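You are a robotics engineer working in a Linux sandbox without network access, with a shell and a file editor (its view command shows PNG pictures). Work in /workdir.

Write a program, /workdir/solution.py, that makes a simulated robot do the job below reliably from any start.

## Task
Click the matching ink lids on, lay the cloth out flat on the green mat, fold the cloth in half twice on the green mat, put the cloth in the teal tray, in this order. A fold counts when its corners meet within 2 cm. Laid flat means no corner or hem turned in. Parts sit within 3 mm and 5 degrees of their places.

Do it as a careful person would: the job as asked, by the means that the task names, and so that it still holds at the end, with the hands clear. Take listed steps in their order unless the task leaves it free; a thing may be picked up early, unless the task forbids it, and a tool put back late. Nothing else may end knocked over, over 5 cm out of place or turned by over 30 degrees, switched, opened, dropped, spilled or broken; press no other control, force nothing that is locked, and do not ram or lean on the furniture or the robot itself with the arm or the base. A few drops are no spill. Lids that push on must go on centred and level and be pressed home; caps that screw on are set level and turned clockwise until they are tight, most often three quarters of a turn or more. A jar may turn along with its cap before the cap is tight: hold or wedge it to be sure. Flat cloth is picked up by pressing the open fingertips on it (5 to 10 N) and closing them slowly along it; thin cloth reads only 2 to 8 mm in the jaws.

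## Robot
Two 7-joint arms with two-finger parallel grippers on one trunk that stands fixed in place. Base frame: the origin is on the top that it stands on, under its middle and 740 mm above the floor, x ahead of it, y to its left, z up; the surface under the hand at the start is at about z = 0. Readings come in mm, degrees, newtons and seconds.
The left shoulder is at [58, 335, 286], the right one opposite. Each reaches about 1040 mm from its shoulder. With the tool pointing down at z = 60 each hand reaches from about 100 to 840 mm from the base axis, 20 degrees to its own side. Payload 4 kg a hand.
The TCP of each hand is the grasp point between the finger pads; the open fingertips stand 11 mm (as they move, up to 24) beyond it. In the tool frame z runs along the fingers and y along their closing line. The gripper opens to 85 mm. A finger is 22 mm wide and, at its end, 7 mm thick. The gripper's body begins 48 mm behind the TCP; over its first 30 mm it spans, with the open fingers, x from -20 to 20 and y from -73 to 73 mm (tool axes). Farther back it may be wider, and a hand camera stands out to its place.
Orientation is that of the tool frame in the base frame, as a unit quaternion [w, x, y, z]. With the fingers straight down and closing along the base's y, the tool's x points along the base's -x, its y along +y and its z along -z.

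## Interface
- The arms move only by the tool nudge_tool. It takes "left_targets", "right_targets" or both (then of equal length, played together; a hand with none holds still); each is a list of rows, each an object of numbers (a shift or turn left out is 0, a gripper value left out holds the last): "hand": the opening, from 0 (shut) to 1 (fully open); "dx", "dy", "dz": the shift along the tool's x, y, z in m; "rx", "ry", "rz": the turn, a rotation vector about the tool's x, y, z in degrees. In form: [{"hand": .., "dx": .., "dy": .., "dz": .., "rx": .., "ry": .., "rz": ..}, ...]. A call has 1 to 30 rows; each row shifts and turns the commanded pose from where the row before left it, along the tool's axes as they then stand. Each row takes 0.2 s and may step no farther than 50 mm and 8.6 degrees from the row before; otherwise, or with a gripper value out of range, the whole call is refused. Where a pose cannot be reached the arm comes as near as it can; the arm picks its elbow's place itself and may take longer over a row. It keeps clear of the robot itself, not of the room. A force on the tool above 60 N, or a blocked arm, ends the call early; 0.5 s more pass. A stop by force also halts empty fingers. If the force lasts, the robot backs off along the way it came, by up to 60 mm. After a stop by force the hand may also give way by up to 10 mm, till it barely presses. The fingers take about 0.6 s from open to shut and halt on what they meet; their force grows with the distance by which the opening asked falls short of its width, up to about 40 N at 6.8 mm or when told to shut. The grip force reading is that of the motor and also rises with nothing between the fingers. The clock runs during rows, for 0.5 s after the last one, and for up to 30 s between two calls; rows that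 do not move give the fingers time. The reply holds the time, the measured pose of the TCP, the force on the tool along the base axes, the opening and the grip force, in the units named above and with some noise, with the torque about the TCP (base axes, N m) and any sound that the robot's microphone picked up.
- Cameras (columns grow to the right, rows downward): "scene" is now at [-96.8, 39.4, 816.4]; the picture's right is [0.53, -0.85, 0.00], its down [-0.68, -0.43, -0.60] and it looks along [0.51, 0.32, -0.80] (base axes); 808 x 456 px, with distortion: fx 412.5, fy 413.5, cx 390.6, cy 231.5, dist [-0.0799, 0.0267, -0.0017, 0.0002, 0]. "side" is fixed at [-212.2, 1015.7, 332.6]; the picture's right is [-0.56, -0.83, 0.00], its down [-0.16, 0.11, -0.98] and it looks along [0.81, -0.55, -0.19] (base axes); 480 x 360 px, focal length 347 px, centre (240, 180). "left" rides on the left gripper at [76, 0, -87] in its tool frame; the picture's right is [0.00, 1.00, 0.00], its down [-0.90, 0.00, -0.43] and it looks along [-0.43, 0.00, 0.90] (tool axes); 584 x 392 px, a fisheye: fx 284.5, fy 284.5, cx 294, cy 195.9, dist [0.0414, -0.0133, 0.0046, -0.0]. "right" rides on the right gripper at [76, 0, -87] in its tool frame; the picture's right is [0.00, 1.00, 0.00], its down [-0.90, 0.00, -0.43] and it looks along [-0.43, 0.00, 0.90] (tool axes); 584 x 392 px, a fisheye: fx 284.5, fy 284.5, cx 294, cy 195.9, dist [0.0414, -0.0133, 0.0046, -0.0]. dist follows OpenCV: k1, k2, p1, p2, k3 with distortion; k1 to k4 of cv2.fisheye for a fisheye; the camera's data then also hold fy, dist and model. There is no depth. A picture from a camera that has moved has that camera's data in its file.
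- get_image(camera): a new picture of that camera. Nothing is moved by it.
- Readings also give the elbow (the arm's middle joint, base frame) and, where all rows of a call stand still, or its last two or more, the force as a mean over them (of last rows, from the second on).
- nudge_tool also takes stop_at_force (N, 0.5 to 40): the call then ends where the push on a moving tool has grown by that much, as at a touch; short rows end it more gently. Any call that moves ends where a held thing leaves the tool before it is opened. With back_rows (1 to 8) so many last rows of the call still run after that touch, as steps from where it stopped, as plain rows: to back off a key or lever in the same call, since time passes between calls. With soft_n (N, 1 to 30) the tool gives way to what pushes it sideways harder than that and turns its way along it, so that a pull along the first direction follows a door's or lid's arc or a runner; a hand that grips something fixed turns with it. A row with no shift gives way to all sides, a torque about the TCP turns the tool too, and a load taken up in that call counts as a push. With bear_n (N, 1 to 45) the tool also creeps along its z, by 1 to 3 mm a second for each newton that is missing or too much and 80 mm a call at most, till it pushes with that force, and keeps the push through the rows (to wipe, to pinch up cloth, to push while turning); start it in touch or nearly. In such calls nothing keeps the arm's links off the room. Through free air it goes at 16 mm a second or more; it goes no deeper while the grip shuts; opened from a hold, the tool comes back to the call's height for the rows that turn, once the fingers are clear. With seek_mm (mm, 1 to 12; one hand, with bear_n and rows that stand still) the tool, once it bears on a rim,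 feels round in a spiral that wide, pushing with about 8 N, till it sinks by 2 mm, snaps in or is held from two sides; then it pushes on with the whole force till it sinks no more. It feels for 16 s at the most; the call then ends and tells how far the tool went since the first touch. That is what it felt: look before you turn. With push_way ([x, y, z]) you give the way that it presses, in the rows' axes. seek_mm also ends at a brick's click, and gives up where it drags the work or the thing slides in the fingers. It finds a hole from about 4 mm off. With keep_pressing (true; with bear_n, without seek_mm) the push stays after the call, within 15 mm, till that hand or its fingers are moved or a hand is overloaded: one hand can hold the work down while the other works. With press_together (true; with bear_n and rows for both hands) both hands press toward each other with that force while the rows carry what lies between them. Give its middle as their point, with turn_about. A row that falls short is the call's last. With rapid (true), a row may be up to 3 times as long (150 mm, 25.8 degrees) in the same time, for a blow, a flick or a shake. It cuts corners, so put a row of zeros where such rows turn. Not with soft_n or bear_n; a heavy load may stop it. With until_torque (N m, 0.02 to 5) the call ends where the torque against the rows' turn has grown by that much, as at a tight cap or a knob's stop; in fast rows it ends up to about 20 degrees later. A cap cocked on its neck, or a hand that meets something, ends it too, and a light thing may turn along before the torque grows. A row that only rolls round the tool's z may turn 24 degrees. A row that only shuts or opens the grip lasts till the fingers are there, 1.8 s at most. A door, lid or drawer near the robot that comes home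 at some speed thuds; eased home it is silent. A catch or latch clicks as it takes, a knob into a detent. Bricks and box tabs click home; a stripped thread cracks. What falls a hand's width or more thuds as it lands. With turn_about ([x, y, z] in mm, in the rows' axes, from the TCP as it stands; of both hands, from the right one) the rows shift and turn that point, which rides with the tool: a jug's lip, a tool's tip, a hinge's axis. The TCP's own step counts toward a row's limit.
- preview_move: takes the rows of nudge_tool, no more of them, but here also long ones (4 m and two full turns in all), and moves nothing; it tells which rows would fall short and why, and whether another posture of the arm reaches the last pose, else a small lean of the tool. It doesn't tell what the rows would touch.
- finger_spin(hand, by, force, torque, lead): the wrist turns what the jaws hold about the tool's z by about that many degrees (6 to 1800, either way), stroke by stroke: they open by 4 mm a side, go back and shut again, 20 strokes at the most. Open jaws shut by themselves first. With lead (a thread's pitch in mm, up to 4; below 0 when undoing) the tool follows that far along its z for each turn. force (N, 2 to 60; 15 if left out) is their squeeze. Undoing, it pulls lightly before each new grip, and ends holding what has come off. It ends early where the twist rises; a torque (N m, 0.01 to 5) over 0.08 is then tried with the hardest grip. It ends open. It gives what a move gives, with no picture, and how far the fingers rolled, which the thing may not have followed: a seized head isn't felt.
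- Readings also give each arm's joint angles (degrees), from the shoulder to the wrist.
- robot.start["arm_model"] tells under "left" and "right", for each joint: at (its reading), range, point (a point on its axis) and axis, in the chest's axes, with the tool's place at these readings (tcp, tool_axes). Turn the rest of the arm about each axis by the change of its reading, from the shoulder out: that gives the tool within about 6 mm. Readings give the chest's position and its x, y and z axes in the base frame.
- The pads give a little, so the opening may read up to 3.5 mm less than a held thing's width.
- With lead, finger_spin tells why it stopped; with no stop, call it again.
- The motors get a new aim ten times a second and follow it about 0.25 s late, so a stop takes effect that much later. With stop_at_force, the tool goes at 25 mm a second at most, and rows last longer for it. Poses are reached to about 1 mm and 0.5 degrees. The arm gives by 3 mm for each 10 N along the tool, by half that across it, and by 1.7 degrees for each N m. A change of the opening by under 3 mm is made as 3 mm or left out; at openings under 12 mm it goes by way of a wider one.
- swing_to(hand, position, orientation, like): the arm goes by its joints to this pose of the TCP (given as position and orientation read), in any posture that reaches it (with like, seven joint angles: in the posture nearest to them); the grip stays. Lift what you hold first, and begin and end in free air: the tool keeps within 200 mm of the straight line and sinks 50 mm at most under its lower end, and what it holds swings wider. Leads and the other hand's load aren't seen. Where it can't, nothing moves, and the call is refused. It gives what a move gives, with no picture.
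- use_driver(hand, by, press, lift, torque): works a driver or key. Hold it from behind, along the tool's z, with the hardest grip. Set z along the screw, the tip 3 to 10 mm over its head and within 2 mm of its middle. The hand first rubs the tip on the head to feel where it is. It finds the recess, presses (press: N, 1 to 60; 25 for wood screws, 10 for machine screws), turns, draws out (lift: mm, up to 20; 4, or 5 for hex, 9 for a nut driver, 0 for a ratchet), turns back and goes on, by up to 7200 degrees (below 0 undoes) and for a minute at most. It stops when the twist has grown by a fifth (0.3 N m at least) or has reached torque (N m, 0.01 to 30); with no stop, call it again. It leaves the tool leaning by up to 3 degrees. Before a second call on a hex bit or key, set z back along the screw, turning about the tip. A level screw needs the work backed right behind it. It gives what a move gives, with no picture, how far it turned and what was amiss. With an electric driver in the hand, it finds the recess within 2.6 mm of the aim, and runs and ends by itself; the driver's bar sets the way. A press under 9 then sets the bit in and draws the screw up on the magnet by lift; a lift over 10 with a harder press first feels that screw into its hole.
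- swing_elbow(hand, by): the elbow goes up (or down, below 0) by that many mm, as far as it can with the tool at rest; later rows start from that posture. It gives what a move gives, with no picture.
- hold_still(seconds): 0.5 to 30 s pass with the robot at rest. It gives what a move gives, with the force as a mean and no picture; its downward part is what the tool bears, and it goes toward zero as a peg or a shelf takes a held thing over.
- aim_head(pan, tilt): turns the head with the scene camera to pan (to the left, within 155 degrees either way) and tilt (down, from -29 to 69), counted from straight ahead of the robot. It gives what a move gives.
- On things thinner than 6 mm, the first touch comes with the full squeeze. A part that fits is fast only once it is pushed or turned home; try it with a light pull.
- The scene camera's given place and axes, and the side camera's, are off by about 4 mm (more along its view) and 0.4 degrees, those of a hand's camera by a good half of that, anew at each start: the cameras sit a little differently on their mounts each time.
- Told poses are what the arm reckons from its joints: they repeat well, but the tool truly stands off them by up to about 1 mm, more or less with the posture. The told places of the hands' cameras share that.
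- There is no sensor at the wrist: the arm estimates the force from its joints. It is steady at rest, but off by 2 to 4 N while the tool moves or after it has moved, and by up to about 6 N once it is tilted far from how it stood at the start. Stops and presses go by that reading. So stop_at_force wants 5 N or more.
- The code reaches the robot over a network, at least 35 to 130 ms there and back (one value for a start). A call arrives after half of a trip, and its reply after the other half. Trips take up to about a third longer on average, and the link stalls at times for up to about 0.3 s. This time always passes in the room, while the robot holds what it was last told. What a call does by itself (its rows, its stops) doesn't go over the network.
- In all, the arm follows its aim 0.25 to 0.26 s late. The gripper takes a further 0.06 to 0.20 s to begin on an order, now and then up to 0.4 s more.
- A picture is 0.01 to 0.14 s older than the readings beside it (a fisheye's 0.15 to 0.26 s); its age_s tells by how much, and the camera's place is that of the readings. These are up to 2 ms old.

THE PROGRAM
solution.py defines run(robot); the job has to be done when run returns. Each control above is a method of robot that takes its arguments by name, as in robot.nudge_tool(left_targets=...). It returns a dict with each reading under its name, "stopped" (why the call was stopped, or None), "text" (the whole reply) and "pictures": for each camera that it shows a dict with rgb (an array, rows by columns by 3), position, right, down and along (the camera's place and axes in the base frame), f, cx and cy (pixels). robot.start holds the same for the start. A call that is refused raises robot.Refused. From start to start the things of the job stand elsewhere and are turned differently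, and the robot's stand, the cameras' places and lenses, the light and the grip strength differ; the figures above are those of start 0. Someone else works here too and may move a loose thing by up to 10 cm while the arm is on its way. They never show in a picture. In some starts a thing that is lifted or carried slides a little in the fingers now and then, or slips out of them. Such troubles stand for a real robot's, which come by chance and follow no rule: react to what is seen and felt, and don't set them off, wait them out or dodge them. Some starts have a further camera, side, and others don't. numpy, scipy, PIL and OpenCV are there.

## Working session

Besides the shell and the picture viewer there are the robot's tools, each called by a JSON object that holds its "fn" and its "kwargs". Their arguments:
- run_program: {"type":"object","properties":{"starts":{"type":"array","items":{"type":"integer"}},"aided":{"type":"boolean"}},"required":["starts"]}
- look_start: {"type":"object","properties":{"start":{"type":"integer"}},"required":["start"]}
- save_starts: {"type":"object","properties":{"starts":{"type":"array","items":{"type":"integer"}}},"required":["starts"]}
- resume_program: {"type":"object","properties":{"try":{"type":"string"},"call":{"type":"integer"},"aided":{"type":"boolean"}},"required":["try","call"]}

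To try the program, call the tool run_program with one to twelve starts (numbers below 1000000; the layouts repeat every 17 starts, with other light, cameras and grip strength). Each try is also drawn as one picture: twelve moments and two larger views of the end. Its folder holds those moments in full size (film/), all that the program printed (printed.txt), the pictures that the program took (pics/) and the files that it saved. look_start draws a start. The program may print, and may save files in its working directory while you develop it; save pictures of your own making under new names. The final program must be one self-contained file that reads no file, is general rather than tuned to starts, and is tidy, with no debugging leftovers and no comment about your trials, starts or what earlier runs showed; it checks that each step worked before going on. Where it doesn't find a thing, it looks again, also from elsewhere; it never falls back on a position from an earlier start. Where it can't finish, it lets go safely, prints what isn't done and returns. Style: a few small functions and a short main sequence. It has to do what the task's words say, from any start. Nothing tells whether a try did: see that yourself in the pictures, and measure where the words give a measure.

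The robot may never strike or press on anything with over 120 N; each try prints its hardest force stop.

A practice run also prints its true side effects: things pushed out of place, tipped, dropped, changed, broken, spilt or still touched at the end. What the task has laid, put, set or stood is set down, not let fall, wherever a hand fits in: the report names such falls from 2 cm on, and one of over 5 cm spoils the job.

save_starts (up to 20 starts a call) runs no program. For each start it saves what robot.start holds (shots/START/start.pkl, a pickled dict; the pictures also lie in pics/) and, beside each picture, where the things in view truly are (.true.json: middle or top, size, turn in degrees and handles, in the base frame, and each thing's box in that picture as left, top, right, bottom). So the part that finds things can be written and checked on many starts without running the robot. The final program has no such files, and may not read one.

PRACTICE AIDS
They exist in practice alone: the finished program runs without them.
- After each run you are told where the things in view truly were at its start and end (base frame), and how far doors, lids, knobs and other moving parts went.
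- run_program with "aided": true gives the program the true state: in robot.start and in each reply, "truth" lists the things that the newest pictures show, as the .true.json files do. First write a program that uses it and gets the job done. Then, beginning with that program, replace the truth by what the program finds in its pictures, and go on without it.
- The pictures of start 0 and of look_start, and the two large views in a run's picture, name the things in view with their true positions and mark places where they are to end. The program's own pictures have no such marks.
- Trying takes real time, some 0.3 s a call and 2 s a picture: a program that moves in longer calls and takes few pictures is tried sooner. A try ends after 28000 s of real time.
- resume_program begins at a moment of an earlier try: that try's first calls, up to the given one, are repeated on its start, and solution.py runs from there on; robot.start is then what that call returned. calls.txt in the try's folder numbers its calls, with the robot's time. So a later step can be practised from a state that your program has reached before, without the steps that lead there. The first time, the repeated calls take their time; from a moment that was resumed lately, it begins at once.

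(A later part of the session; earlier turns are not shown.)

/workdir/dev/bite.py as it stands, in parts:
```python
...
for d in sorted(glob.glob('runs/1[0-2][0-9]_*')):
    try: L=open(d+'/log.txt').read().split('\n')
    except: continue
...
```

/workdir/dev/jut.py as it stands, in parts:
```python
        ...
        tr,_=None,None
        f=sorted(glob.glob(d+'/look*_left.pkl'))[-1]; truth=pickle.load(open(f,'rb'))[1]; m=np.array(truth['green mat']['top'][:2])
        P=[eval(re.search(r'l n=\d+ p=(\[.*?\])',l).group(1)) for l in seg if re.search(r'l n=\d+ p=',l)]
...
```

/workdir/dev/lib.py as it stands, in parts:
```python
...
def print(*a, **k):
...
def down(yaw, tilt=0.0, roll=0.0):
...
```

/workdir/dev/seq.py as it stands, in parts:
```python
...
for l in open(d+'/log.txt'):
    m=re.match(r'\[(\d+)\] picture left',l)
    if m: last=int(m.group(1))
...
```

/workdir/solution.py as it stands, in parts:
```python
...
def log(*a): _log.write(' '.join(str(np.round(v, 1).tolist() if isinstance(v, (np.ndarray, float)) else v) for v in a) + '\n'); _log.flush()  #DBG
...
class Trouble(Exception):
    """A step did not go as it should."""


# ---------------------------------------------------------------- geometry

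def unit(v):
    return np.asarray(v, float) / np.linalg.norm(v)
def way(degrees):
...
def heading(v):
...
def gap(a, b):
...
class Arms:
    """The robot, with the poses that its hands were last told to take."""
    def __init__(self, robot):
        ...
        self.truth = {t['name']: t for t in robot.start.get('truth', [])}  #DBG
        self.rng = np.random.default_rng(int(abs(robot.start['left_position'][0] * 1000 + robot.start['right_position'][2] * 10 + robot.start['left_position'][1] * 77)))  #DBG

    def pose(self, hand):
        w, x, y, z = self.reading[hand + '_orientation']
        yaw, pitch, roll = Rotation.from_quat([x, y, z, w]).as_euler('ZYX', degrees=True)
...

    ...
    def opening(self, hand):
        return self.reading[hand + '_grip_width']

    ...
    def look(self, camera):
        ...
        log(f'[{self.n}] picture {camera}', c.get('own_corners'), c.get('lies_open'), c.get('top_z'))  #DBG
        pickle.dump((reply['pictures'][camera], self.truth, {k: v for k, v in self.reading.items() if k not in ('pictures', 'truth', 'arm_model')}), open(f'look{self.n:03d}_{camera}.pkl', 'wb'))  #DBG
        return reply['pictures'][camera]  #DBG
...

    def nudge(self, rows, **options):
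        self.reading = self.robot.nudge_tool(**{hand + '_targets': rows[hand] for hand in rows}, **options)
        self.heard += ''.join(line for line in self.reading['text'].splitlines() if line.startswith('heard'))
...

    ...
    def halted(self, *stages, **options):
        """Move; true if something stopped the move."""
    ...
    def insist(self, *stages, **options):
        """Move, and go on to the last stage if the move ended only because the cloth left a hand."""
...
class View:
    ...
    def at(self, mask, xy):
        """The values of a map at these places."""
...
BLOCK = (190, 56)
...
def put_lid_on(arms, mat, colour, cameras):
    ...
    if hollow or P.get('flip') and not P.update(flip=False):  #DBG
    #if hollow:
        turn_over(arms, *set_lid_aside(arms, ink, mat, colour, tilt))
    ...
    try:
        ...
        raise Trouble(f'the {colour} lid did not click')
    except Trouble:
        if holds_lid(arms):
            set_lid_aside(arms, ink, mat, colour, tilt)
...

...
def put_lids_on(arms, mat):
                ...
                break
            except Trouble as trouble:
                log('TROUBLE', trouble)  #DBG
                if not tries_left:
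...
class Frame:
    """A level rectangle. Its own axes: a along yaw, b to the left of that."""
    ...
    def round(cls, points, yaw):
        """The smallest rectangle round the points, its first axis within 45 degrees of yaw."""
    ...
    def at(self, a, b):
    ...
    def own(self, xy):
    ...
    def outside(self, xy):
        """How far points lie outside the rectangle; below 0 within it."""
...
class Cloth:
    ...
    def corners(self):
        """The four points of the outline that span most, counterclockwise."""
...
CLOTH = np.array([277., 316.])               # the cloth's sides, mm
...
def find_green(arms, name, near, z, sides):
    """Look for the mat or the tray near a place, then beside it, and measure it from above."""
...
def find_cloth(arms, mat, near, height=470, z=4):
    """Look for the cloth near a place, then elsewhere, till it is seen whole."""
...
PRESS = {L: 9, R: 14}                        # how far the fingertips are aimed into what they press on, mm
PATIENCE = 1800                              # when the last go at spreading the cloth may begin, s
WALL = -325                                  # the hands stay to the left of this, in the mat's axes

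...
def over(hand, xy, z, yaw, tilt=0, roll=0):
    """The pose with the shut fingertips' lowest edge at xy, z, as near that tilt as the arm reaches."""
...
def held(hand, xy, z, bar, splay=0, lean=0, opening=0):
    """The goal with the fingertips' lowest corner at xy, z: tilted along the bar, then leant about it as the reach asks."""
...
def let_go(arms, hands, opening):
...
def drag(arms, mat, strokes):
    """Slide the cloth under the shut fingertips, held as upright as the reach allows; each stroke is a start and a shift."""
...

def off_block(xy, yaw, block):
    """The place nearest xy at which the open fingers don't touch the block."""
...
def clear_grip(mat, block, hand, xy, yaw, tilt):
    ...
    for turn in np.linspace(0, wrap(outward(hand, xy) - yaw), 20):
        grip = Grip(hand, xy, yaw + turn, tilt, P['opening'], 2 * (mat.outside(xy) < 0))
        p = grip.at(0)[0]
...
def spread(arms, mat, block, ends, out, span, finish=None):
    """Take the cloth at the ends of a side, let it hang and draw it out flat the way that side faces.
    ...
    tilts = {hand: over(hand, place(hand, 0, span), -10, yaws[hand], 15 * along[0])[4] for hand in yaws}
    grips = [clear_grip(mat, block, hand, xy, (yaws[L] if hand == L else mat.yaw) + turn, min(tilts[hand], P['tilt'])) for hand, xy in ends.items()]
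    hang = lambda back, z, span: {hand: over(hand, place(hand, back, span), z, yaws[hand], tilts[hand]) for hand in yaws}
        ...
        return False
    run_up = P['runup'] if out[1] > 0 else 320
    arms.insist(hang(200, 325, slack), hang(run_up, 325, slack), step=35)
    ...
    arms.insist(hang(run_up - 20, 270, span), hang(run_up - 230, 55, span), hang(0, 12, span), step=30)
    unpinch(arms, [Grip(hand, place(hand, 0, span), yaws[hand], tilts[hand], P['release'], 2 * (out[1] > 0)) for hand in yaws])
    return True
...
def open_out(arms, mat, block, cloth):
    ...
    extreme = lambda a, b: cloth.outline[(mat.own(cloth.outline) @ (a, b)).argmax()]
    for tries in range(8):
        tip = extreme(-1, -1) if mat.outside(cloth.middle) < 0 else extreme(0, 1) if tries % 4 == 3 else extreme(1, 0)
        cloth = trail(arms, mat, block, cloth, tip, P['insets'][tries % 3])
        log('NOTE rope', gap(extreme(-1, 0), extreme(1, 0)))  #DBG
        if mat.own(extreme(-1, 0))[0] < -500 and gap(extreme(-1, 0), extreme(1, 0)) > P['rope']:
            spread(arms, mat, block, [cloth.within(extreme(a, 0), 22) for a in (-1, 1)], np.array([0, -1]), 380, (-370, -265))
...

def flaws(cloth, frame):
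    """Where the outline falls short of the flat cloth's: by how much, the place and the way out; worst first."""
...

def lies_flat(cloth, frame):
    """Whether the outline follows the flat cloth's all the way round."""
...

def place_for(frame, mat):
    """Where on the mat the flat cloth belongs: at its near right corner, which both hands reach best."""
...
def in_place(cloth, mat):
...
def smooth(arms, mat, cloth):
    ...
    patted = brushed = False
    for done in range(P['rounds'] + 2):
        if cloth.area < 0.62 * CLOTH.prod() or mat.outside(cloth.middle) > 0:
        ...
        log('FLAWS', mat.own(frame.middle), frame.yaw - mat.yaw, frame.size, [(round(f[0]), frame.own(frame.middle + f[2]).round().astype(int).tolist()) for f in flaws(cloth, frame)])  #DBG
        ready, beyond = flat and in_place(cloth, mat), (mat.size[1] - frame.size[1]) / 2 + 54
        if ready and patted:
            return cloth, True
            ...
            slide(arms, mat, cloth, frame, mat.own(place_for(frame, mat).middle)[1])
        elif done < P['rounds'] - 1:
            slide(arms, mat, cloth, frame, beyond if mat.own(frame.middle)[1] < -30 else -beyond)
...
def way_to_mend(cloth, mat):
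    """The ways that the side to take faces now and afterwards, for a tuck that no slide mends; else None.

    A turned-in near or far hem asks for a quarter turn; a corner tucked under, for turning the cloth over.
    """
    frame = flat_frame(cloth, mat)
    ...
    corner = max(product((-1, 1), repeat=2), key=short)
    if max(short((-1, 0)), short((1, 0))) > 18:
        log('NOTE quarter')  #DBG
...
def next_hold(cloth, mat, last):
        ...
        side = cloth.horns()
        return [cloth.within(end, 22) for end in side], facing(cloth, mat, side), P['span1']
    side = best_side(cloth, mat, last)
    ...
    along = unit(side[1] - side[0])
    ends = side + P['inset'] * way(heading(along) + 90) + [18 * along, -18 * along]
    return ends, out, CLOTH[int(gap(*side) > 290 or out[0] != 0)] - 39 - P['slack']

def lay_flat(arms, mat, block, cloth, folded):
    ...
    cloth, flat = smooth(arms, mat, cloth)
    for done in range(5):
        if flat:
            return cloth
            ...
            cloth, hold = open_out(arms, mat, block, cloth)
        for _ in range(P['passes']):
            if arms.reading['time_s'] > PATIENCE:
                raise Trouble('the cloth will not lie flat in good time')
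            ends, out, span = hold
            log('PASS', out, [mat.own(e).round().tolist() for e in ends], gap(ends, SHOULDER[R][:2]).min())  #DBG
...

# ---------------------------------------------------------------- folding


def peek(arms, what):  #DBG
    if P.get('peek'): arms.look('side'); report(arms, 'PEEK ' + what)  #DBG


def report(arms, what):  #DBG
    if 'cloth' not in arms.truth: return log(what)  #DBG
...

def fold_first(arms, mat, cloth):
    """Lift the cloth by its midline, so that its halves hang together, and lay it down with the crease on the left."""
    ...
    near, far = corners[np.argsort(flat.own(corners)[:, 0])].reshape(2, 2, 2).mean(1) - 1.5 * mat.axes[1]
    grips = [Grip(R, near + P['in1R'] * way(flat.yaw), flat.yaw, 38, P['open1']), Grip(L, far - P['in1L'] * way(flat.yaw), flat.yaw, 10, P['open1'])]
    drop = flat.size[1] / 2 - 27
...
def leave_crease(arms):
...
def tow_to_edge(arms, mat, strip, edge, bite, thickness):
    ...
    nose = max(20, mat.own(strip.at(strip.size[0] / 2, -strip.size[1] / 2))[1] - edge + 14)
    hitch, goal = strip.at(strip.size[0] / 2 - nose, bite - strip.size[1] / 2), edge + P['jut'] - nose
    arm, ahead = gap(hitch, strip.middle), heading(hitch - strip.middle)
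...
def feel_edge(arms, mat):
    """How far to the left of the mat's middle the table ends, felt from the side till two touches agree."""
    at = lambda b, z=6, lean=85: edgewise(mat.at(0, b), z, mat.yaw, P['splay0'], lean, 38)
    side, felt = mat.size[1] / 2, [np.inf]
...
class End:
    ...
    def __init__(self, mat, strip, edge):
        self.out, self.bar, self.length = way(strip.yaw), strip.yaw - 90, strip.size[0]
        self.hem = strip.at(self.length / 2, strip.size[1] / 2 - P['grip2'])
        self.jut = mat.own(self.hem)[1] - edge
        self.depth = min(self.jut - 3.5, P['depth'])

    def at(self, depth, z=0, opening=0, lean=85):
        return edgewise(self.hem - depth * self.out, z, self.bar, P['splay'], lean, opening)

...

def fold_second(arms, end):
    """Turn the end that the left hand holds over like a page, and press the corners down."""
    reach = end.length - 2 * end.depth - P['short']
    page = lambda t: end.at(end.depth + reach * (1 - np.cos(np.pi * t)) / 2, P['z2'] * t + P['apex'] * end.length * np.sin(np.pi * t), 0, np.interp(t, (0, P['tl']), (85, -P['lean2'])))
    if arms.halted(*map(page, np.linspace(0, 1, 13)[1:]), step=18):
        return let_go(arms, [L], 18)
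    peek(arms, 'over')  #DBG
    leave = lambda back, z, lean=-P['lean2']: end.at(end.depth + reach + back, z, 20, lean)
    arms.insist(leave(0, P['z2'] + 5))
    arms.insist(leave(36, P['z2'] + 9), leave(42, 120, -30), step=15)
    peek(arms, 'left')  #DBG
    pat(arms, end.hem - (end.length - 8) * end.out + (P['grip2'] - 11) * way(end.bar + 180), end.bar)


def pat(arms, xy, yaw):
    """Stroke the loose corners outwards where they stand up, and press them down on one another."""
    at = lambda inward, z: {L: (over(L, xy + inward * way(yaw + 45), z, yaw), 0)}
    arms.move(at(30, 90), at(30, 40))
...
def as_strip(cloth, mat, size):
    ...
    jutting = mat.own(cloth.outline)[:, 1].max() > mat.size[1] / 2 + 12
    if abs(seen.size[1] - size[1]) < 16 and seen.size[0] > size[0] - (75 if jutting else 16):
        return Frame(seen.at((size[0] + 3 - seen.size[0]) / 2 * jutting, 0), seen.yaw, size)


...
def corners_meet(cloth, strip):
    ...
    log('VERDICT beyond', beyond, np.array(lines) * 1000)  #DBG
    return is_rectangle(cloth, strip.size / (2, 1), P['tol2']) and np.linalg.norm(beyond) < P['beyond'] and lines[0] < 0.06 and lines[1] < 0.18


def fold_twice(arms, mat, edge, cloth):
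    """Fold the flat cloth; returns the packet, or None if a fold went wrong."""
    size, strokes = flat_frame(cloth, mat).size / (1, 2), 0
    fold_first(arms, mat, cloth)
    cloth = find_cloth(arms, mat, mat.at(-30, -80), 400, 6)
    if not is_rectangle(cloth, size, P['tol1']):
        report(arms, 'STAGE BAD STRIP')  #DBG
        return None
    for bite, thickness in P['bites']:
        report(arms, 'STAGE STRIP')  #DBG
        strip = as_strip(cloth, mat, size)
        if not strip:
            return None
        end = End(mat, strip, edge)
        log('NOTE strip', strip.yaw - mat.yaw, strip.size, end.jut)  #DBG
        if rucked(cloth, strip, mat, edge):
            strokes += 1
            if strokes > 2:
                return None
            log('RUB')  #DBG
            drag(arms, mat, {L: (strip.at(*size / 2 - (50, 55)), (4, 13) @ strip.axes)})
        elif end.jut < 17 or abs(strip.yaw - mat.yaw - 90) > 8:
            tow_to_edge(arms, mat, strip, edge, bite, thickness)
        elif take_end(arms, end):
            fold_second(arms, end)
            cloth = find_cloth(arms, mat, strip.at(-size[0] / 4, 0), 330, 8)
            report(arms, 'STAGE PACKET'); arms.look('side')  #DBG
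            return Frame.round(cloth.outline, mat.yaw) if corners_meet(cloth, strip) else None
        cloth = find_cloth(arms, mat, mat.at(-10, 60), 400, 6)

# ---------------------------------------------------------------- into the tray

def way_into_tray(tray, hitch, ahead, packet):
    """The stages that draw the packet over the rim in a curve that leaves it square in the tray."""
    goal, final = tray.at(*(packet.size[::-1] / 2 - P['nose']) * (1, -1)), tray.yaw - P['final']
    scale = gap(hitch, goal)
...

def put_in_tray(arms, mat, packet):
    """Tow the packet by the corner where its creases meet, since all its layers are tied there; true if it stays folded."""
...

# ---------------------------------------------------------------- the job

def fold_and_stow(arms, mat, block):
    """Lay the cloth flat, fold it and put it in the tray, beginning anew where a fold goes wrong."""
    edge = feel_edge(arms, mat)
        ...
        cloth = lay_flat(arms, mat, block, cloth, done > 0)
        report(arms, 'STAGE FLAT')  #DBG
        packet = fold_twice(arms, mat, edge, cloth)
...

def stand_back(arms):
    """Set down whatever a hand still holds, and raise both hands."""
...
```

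View /tmp/a.png

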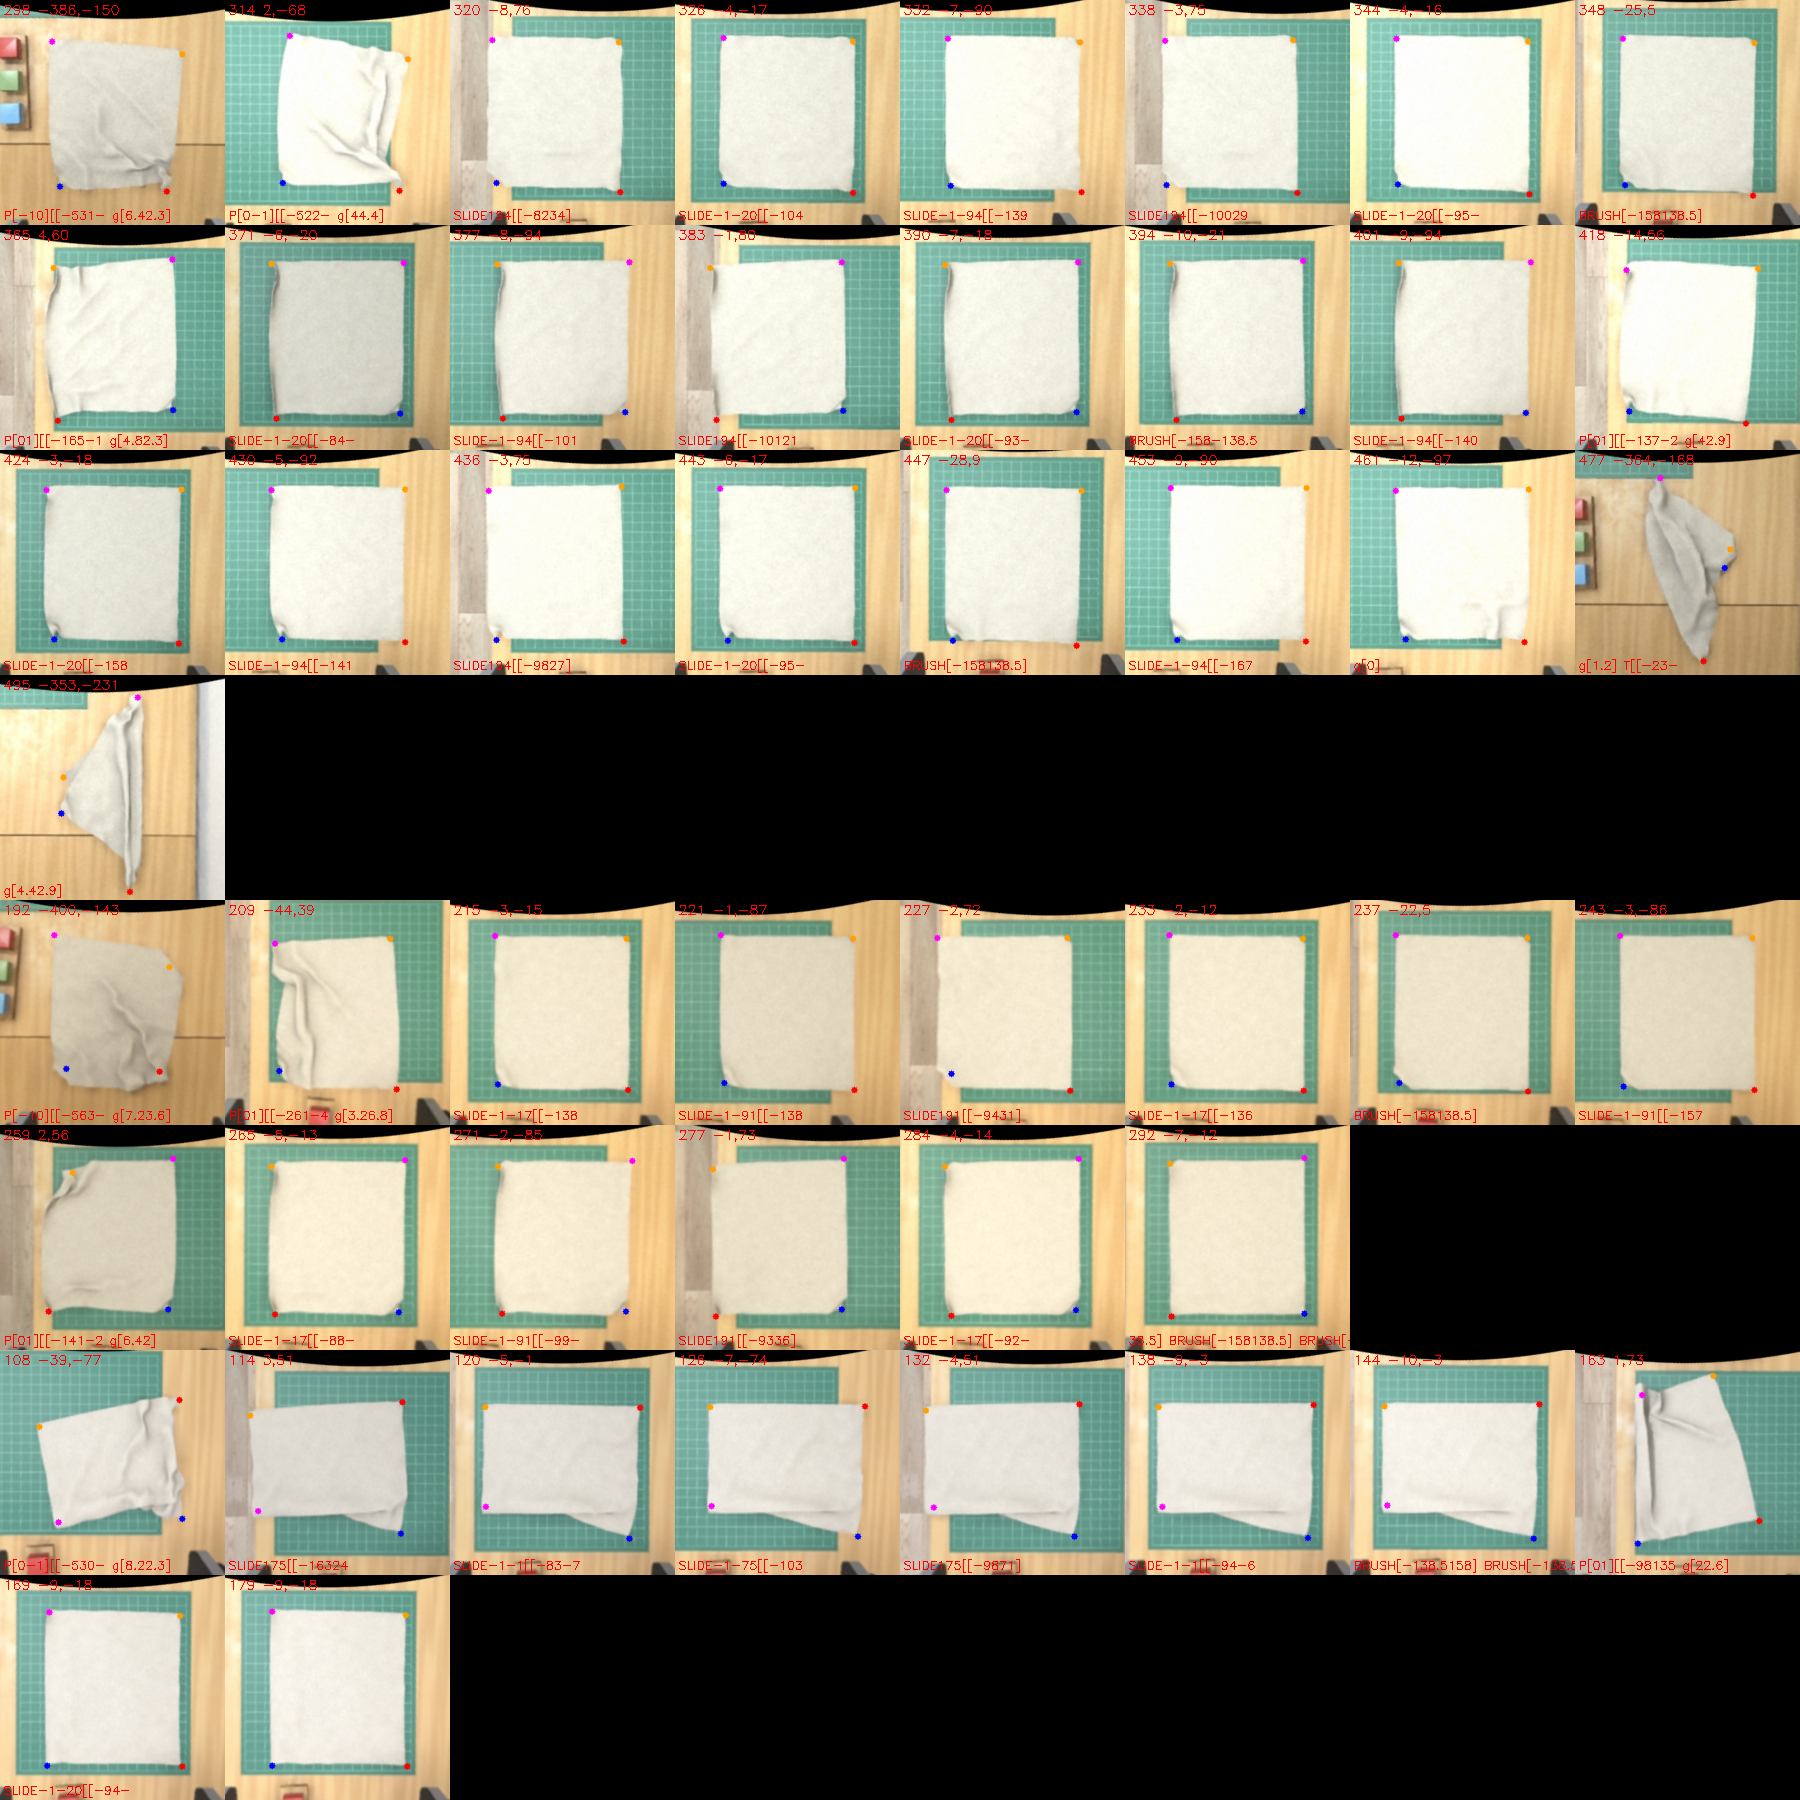

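```bash
cd /workdir; mkdir -p fin; cat > /tmp/mk.py <<'E'
import re
src=''.join(open(f'dev/{n}.py').read() for n in ('core','vision','lids','table','cloth','m5'))
src=src.replace('    #if hollow:','    if hollow:')
src='\n'.join(l for l in src.split('\n') if '#DBG' not in l)
def sub(old,new,n=1):
    global src
    assert src.count(old)==n,(old,src.count(old))
    src=src.replace(old,new)
def cut(a,b,new=''):
    global src
    i=src.index(a); j=src.index(b,i); src=src[:i]+new+src[j:]

src='''"""Put the ink lids on, lay the cloth flat on the mat, fold it twice and put it in the tray.

Lengths are in mm, angles in degrees. A pose is (x, y, z, yaw, tilt, roll) of the TCP in the base frame.
"""
'''+src
sub('''    """A step did not go as it should."""
''','''    """A step did not go as it should."""


class Misfold(Trouble):
    """The cloth is not folded as it should be, and has to be laid out anew."""
''')
cut('def flaws(cloth','def lies_flat')
sub('''PATIENCE = 1800                              # when the last go at spreading the cloth may begin, s
''','''RELEASE = 60                                 # the opening that undoes a pinch, mm
PATIENCE = 850                               # when the last go at spreading the cloth may begin, s
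''')
sub("P['opening']","46"); sub("P['tilt']","25"); sub("P['runup']","410"); sub("P['release']","RELEASE",2)
sub("P['insets'][tries % 3]","(36, 26, 20)[tries % 3]"); sub("P['rope']","305"); sub("P['span1']","250")
sub("P['inset']","18"); sub("- 39 - P['slack']","- 45"); sub("P['passes']","4")
sub("range(P['rounds'] + 2)","range(9)"); sub("done < P['rounds'] - 1","done < 6")
sub("P['in1R']","24"); sub("P['in1L']","14"); sub("P['open1']","38",2)
sub("P['zc']","-2",2); sub("P['splay0']","15")
sub("edge + P['jut'] - nose","edge + JUT - nose")
sub("P['grip2']","HOLD",2); sub("P['depth']","23"); sub("P['splay']","28")

# the time limit, also between the goes at opening the cloth out
sub('''def off_block(''','''def mind_the_time(arms):
    if arms.reading['time_s'] > PATIENCE:
        raise Trouble('the cloth will not lie flat in good time')


def off_block(''')
sub('''            if arms.reading['time_s'] > PATIENCE:
                raise Trouble('the cloth will not lie flat in good time')
''','''            mind_the_time(arms)
''')
sub('''    for tries in range(8):
''','''    for tries in range(8):
        mind_the_time(arms)
''')

# the cloth is to lie with its long sides across the mat
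sub('''def place_for(''','''def lengthwise(frame):
    """Whether the cloth's long sides run along the mat; for folding, they have to run across it."""
    return frame.size[0] > frame.size[1]


def place_for(''')
sub('''        ready, beyond = flat and in_place(cloth, mat), (mat.size[1] - frame.size[1]) / 2 + 54
''','''        if lengthwise(frame) and not on_left and (flat or (done and cloth.area > 0.9 * CLOTH.prod())):
            break
        ready = flat and in_place(cloth, mat) and not lengthwise(frame)
        beyond = (mat.size[1] - frame.size[1]) / 2 + 54
''')
sub('''    """The ways that the side to take faces now and afterwards, for a tuck that no slide mends; else None.

    A turned-in near or far hem asks for a quarter turn; a corner tucked under, for turning the cloth over.
''','''    """The ways that the side to take faces now and afterwards, for a flaw that no slide mends; else None.

    A cloth that lies lengthwise, or has its near or far hem turned in, asks for a quarter turn;
    a corner that is tucked under, for turning the cloth over.
''')
sub("    if max(short((-1, 0)), short((1, 0))) > 18:","    if lengthwise(frame) or max(short((-1, 0)), short((1, 0))) > 18:")

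cut('# ---------------------------------------------------------------- folding','def fold_first','''# ---------------------------------------------------------------- folding

JUT = 20.5                                   # how far the strip's end is to jut over the table's edge, mm
HOLD = 64                                    # how far from the strip's hems that end is taken, mm
BITES = ((21, 1.8), (22, 1.0), (24, 1.8), (26, 2.6), (24, 1.0), (28, 1.4), (24, 1.8), (24, 1.0))   # from the crease, thickness


''')
cut('def fold_second','def pat(','''def fold_second(arms, end):
    """Turn the end that the left hand holds over like a page, and press the corners down."""
    reach = end.length - 2 * end.depth - 2

    def page(t):
        height = 17 * t + 0.37 * end.length * np.sin(np.pi * t)
        return end.at(end.depth + reach * (1 - np.cos(np.pi * t)) / 2, height, 0, np.interp(t, (0, 0.9), (85, -45)))

    if arms.halted(*map(page, np.linspace(0, 1, 13)[1:]), step=18):
        return let_go(arms, [L], 18)
    leave = lambda back, z, lean=-45: end.at(end.depth + reach + back, z, 20, lean)
    arms.insist(leave(0, 22))
    arms.insist(leave(36, 26), leave(42, 120, -30), step=15)
    pat(arms, end.hem - (end.length - 8) * end.out + (HOLD - 11) * way(end.bar + 180), end.bar)


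''')
sub("P['tol2']","22"); sub("P['beyond']","12")
sub('''    if abs(seen.size[1] - size[1]) < 16 and seen.size[0] > size[0] - (75 if jutting else 16):
        return Frame(seen.at((size[0] + 3 - seen.size[0]) / 2 * jutting, 0), seen.yaw, size)
''','''    if abs(seen.size[1] - size[1]) > 16 or seen.size[0] < size[0] - (75 if jutting else 16):
        raise Misfold('the first fold has come undone')
    return Frame(seen.at((size[0] + 3 - seen.size[0]) / 2 * jutting, 0), seen.yaw, size)
''')
cut('def fold_twice','# ---------------------------------------------------------------- into the tray','''def fold_twice(arms, mat, edge, cloth):
    """Fold the flat cloth to a strip, bring its end over the table's edge and fold it again; returns the packet."""
    size, strokes = CLOTH / (1, 2), 0
    fold_first(arms, mat, cloth)
    cloth = find_cloth(arms, mat, mat.at(-30, -80), 400, 6)
    if not is_rectangle(cloth, size, 20):
        raise Misfold('the first fold is crooked')
    for bite, thickness in BITES:
        strip = as_strip(cloth, mat, size)
        end = End(mat, strip, edge)
        if rucked(cloth, strip, mat, edge):
            strokes += 1
            if strokes > 2:
                raise Misfold('the first fold is rucked')
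            drag(arms, mat, {L: (strip.at(*size / 2 - (50, 55)), (4, 13) @ strip.axes)})
        elif end.jut < 17 or abs(strip.yaw - mat.yaw - 90) > 8:
            tow_to_edge(arms, mat, strip, edge, bite, thickness)
        elif take_end(arms, end):
            fold_second(arms, end)
            cloth = find_cloth(arms, mat, strip.at(-size[0] / 4, 0), 330, 8)
            if not corners_meet(cloth, strip):
                raise Misfold('the corners of the second fold do not meet')
            return Frame.round(cloth.outline, mat.yaw)
        cloth = find_cloth(arms, mat, mat.at(-10, 60), 400, 6)
    raise Misfold('the end of the once folded cloth cannot be taken')


''')
sub("tray.at(*(packet.size[::-1] / 2 - P['nose']) * (1, -1)), tray.yaw - P['final']","tray.at(*(packet.size[::-1] / 2 - (21, 35)) * (1, -1)), tray.yaw - 56")
cut('def put_in_tray','# ---------------------------------------------------------------- the job','''def tow(arms, stages):
    """Draw the cloth through the stages, going on after a stop if the push has passed and the cloth is still held."""
    for _ in range(6):
        if not arms.halted(*stages, step=18) or arms.opening(L) < 1 or np.linalg.norm(arms.reading[L + '_force']) > 12:
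            return
        nearest = np.argmin([gap(stage[L][:3], arms.aim[L][:3]) for stage in stages])
        stages = stages[min(nearest + 1, len(stages) - 1):]


def put_in_tray(arms, mat, packet):
    """Tow the packet into the tray by the corner where its creases meet, since all its layers are tied there."""
    for bite in (32, 32, 38, 27, 35):
        tray = find_green(arms, 'tray', mat.at(300, 0), 26, (170, 270))
        cloth = find_cloth(arms, mat, packet.middle, 350, 8)
        expected = mat.yaw + np.interp(mat.own(cloth.middle)[0], (30, 300), (43, -35))
        tip = max(cloth.corners(), key=lambda xy: xy @ way(expected))
        ahead = heading(tip - cloth.middle)
        hitch = tip - bite * way(ahead)
        if take_crease(arms, hitch, ahead - 90, 5):
            tow(arms, way_into_tray(tray, hitch, ahead, packet))
        leave_crease(arms)
        cloth = find_cloth(arms, mat, arms.tip(L)[:2] - 70 * way(arms.aim[L][3] + 90), 380, 10)
        if (np.sort(Frame.round(cloth.outline, 0).size) - np.sort(packet.size)).max() > 22:
            raise Misfold('the folds came apart on the way to the tray')
        if tray.outside(cloth.outline).max() < 16:
            return
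        packet = Frame(cloth.middle, packet.yaw, packet.size)
    raise Misfold('the folded cloth cannot be brought into the tray')


''')
cut("    for done in range(5):\n        cloth = lay_flat","def stand_back",'''    for done in range(6):
        cloth = lay_flat(arms, mat, block, cloth, done > 0)
        try:
            put_in_tray(arms, mat, fold_twice(arms, mat, edge, cloth))
            return block
        except Misfold as misfold:
            print(f'Laying the cloth out anew, as {misfold}.')
        cloth = find_cloth(arms, mat, mat.middle)
    raise Trouble('the folds keep going wrong')


''')
sub('''"""Lay the cloth flat, fold it and put it in the tray, beginning anew where a fold goes wrong."""''','''"""Lay the cloth flat, fold it and put it in the tray; returns where the block of ink pads stands then."""''')
sub('''            except Trouble as trouble:
                if not tries_left:''','''            except Trouble:
                if not tries_left:''')
src=re.sub(r'\n{4,}','\n\n\n',src)
assert 'P[' not in src and 'log(' not in src.replace('np.log(','') and 'peek' not in src and 'report(' not in src
open('fin/solution.py','w').write(src)
E
python3 /tmp/mk.py && python3 -m py_compile fin/solution.py && wc -l fin/solution.py && python3 -m pyflakes fin/solution.py; python3 - <<'E'
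import ast,re,builtins,symtable
src=open('/workdir/fin/solution.py').read(); t=ast.parse(src)
defs=[n.name for n in ast.walk(t) if isinstance(n,(ast.FunctionDef,ast.ClassDef))]+[x.id for n in t.body if isinstance(n,ast.Assign) for tg in n.targets for x in ast.walk(tg) if isinstance(x,ast.Name)]
print('unused',[d for d in defs if len(re.findall(r'\b'+d+r'\b',src))<2])
g={}; exec(src,g)
def walk(s):
    for y in s.get_symbols():
        if y.is_global() and y.is_referenced() and y.get_name() not in g and not hasattr(builtins,y.get_name()): print('undefined',s.get_name(),y.get_name())
        if s.get_type()=='function' and y.is_local() and not y.is_referenced() and y.get_name()!='_' and not any(y.get_name() in [z.get_name() for z in c.get_symbols()] for c in s.get_children()): print('unused local',s.get_name(),y.get_name())
    for c in s.get_children(): walk(c)
walk(symtable.symtable(src,'s','exec'))
print([ (i+1,len(l)) for i,l in enumerate(src.split('\n')) if len(l)>135])
E
sed -n '1,32p' fin/solution.py; sed -n '/^def smooth/,/^def way_to_mend/p' fin/solution.py; tail -50 fin/solution.py
```

```text
1424 fin/solution.py
unused []
unused local genexpr .0
unused local genexpr .0
unused local move first
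unused local genexpr .0
unused local _path self
unused local _path t
unused local genexpr .0
unused local genexpr .0
unused local blobs smallest
unused local blobs largest
unused local rectangle centre
unused local rectangle yaw
unused local rectangle length
unused local rectangle width
unused local room colour
unused local colour_spots lines
unused local genexpr .0
unused local ink_things view
unused local genexpr .0
unused local genexpr .0
unused local cover p
unused local genexpr .0
unused local genexpr .0
unused local set_lid_aside mat
unused local genexpr .0
unused local genexpr .0
unused local genexpr .0
unused local lambda share
unused local lambda z
unused local genexpr .0
unused local unpinch share
unused local let_go opening
unused local at share
unused local at z
unused local genexpr .0
unused local spread turn
unused local spread apart
unused local lambda back
unused local lambda z
unused local lambda span
unused local genexpr .0
unused local flat_frame misfit
unused local genexpr .0
unused local lay_flat span
unused local lambda b
unused local lambda z
unused local lambda lean
unused local lambda opening
unused local genexpr .0
unused local genexpr .0
unused local genexpr .0
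unused local genexpr .0
unused local genexpr .0
unused local genexpr .0
unused local corners_meet places
unused local corners_meet shading
[(669, 136), (861, 137), (912, 144), (916, 141), (1143, 151), (1194, 143), (1240, 140)]
"""Put the ink lids on, lay the cloth flat on the mat, fold it twice and put it in the tray.

Lengths are in mm, angles in degrees. A pose is (x, y, z, yaw, tilt, roll) of the TCP in the base frame.
"""
from contextlib import suppress
from itertools import combinations, product

import cv2
import numpy as np
from scipy import ndimage, optimize
from scipy.spatial.transform import Rotation


L, R = 'left', 'right'
SHOULDER = {L: np.array([58., 335., 286.]), R: np.array([58., -335., 286.])}
WRIST_BACK = 310            # from the TCP to the wrist, mm
UPPER_ARM, FOREARM = 420, 314
REACH = (256, 720)          # usable distance of the wrist from the shoulder, mm
FINGERTIP = 24              # how far the shut fingertips stand beyond the TCP, mm


class Trouble(Exception):
    """A step did not go as it should."""


class Misfold(Trouble):
    """The cloth is not folded as it should be, and has to be laid out anew."""


# ---------------------------------------------------------------- geometry

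def unit(v):
def smooth(arms, mat, cloth):
    """Slide the cloth off the mat and back on either side, so that the mat's edges turn out tucked hems.

    Returns the cloth, and whether it lies flat in its place.
    """
    patted = brushed = False
    for done in range(9):
        if cloth.area < 0.62 * CLOTH.prod() or mat.outside(cloth.middle) > 0:
            break
        frame = flat_frame(cloth, mat)
        flat, on_left = lies_flat(cloth, frame), mat.own(cloth.outline)[:, 1].max() > mat.size[1] / 2 - 8
        if lengthwise(frame) and not on_left and (flat or (done and cloth.area > 0.9 * CLOTH.prod())):
            break
        ready = flat and in_place(cloth, mat) and not lengthwise(frame)
        beyond = (mat.size[1] - frame.size[1]) / 2 + 54
        if ready and patted:
            return cloth, True
        patted = ready
        if ready or (done > 3 and not (flat or on_left or brushed)):
            brushed = brushed or not ready
            for corner in rectangle(frame.middle, frame.yaw, *frame.size):
                if ready or gap(cloth.outline, corner).min() > 12:
                    brush(arms, corner, unit(frame.middle - corner), 32 if ready else 65)
        elif flat or on_left:
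            slide(arms, mat, cloth, frame, mat.own(place_for(frame, mat).middle)[1])
        elif done < 6:
            slide(arms, mat, cloth, frame, beyond if mat.own(frame.middle)[1] < -30 else -beyond)
        else:
            break
        cloth = find_cloth(arms, mat, mat.middle)
    return cloth, False


def way_to_mend(cloth, mat):
        if (np.sort(Frame.round(cloth.outline, 0).size) - np.sort(packet.size)).max() > 22:
            raise Misfold('the folds came apart on the way to the tray')
        if tray.outside(cloth.outline).max() < 16:
            return
        packet = Frame(cloth.middle, packet.yaw, packet.size)
    raise Misfold('the folded cloth cannot be brought into the tray')


# ---------------------------------------------------------------- the job

def fold_and_stow(arms, mat, block):
    """Lay the cloth flat, fold it and put it in the tray; returns where the block of ink pads stands then."""
    edge = feel_edge(arms, mat)
    cloth = find_cloth(arms, mat, mat.at(-300, -130), 430, 8)
    block = clear_mat(arms, mat, block, cloth)
    for done in range(6):
        cloth = lay_flat(arms, mat, block, cloth, done > 0)
        try:
            put_in_tray(arms, mat, fold_twice(arms, mat, edge, cloth))
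            return block
        except Misfold as misfold:
            print(f'Laying the cloth out anew, as {misfold}.')
        cloth = find_cloth(arms, mat, mat.middle)
    raise Trouble('the folds keep going wrong')


def stand_back(arms):
    """Set down whatever a hand still holds, and raise both hands."""
    for hand in SHOULDER:
        arms.aim[hand] = arms.pose(hand)
        if arms.opening(hand) > 1 and arms.reading[hand + '_finger_force'] > 10:
            arms.go(hand, arms.aim[hand] - [0, 0, arms.tip(hand)[2] - 2, 0, 0, 0], step=10, stop_at_force=8)
        let_go(arms, [hand], 70)


def run(robot):
    arms = Arms(robot)
    undone = ['the lids are not all on', 'the cloth is not folded in the tray', 'the ink pads may be out of place']
    try:
        mat = find_green(arms, 'mat', way(45) * 850, 2, (300, 460))
        home = find_block(arms, put_lids_on(arms, mat).middle)
        undone.pop(0)
        block = fold_and_stow(arms, mat, home)
        undone.pop(0)
        block = find_block(arms, block.middle)
        if gap(block.middle, home.middle) > 30:
            move_block(arms, block, home.middle)
    except (Trouble, robot.Refused) as trouble:
        stand_back(arms)
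        print(f'Not done, as {trouble}:', '; '.join(undone))
python3.13: No module named pyflakes
```

```bash
cd /workdir; cat > /tmp/mock.py <<'E'
import pickle,glob,re,sys
exec(open('/workdir/fin/solution.py').read())
class Robot:
    class Refused(Exception): pass
    def __init__(s,d,after):
        s.files=[f for f in sorted(glob.glob(d+'/look*_left.pkl')) if int(f.split('look')[1][:3])>=after]
        s.start=dict(pickle.load(open(s.files[0],'rb'))[2]); s.r=s.start; s.k=0; s.stop=False
    def get_image(s,camera):
        f=s.files.pop(0); print('  look',f[-16:]); return {'pictures':{camera:pickle.load(open(f,'rb'))[0]}}
    def swing_elbow(s,**k): return s.r
    def swing_to(s,**k): return s.r
    def nudge_tool(s,**k):
        r=dict(s.r); r['stopped']=None; r['text']=''
        for h in (L,R):
            rows=k.get(h+'_targets')
            if not rows: continue
            assert 1<=len(rows)<=30
            if sys._getframe(4).f_code.co_name=='tow' and s.k<2: s.k+=1; rows=rows[:5]; r['stopped']='force'; print('  stop')
            w,x,y,z=r[h+'_orientation']; Q=Rotation.from_quat([x,y,z,w]); p=np.array(r[h+'_position'],float)
            for q in rows:
                d=np.array([q.get(c,0) for c in ('dx','dy','dz')])*1000; t=np.array([q.get(c,0) for c in ('rx','ry','rz')])
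                assert np.linalg.norm(d)<=50 and np.linalg.norm(t)<=8.6
                p=p+Q.apply(d); Q=Q*Rotation.from_rotvec(t,degrees=True)
                if 'hand' in q: r[h+'_grip_width']=max(q['hand']*85,3)
            x,y,z,w=Q.as_quat(); r[h+'_orientation']=[w,x,y,z]; r[h+'_position']=p.tolist(); r[h+'_force']=[0,0,0]
        s.r=r; return r
def getmat(d):
    for l in open(d+'/log.txt'):
        if l.startswith('   green'):
            g=re.findall(r'\[.*?\]',l); sz=eval(g[1])
            if max(sz)>300: mat=Frame(eval(g[0]),float(l.split(']')[1].split()[0]),sz)
    return mat
d='/workdir/runs/130_start69'; mat=getmat(d); txt=open(d+'/log.txt').read()
n=int(re.findall(r'\[(\d+)\] picture left',txt[:txt.index('STAGE FLAT')])[-1])
edge=float(re.findall(r'NOTE touch (\S+)',txt)[-1])
arms=Arms(Robot(d,n)); cloth=find_cloth(arms,mat,mat.middle)
put_in_tray(arms,mat,fold_twice(arms,mat,edge,cloth)); print('ok',mat.own(arms.tip(L)[:2]))
d='/workdir/runs/130_start63'; mat=getmat(d)
arms=Arms(Robot(d,209)); cloth=find_cloth(arms,mat,mat.middle)
cloth,flat=smooth(arms,mat,cloth); hold=next_hold(cloth,mat,np.array([0,1])); print(flat,mat.own(np.array(hold[0])),hold[1:])
print(spread(arms,mat,Frame(mat.at(-320,80),45,BLOCK),*hold)); stand_back(arms)
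E
python3 /tmp/mock.py
```

```text
  look look143_left.pkl
  look look155_left.pkl
  look look166_left.pkl
  look look183_left.pkl
  look look186_left.pkl
  look look188_left.pkl
  look look190_left.pkl
  stop
  stop
  look look201_left.pkl
ok [179.80634424  -7.52618708]
  look look209_left.pkl
  look look215_left.pkl
False [[-131.38340885   95.7023835 ]
 [-142.37143106 -131.38340885]] (array([0, 1]), np.float64(232.0))
True
```

```bash
cd /workdir; cp fin/solution.py solution.py; cp fin/solution.py fin/A.py
```

```text
(no output)
```

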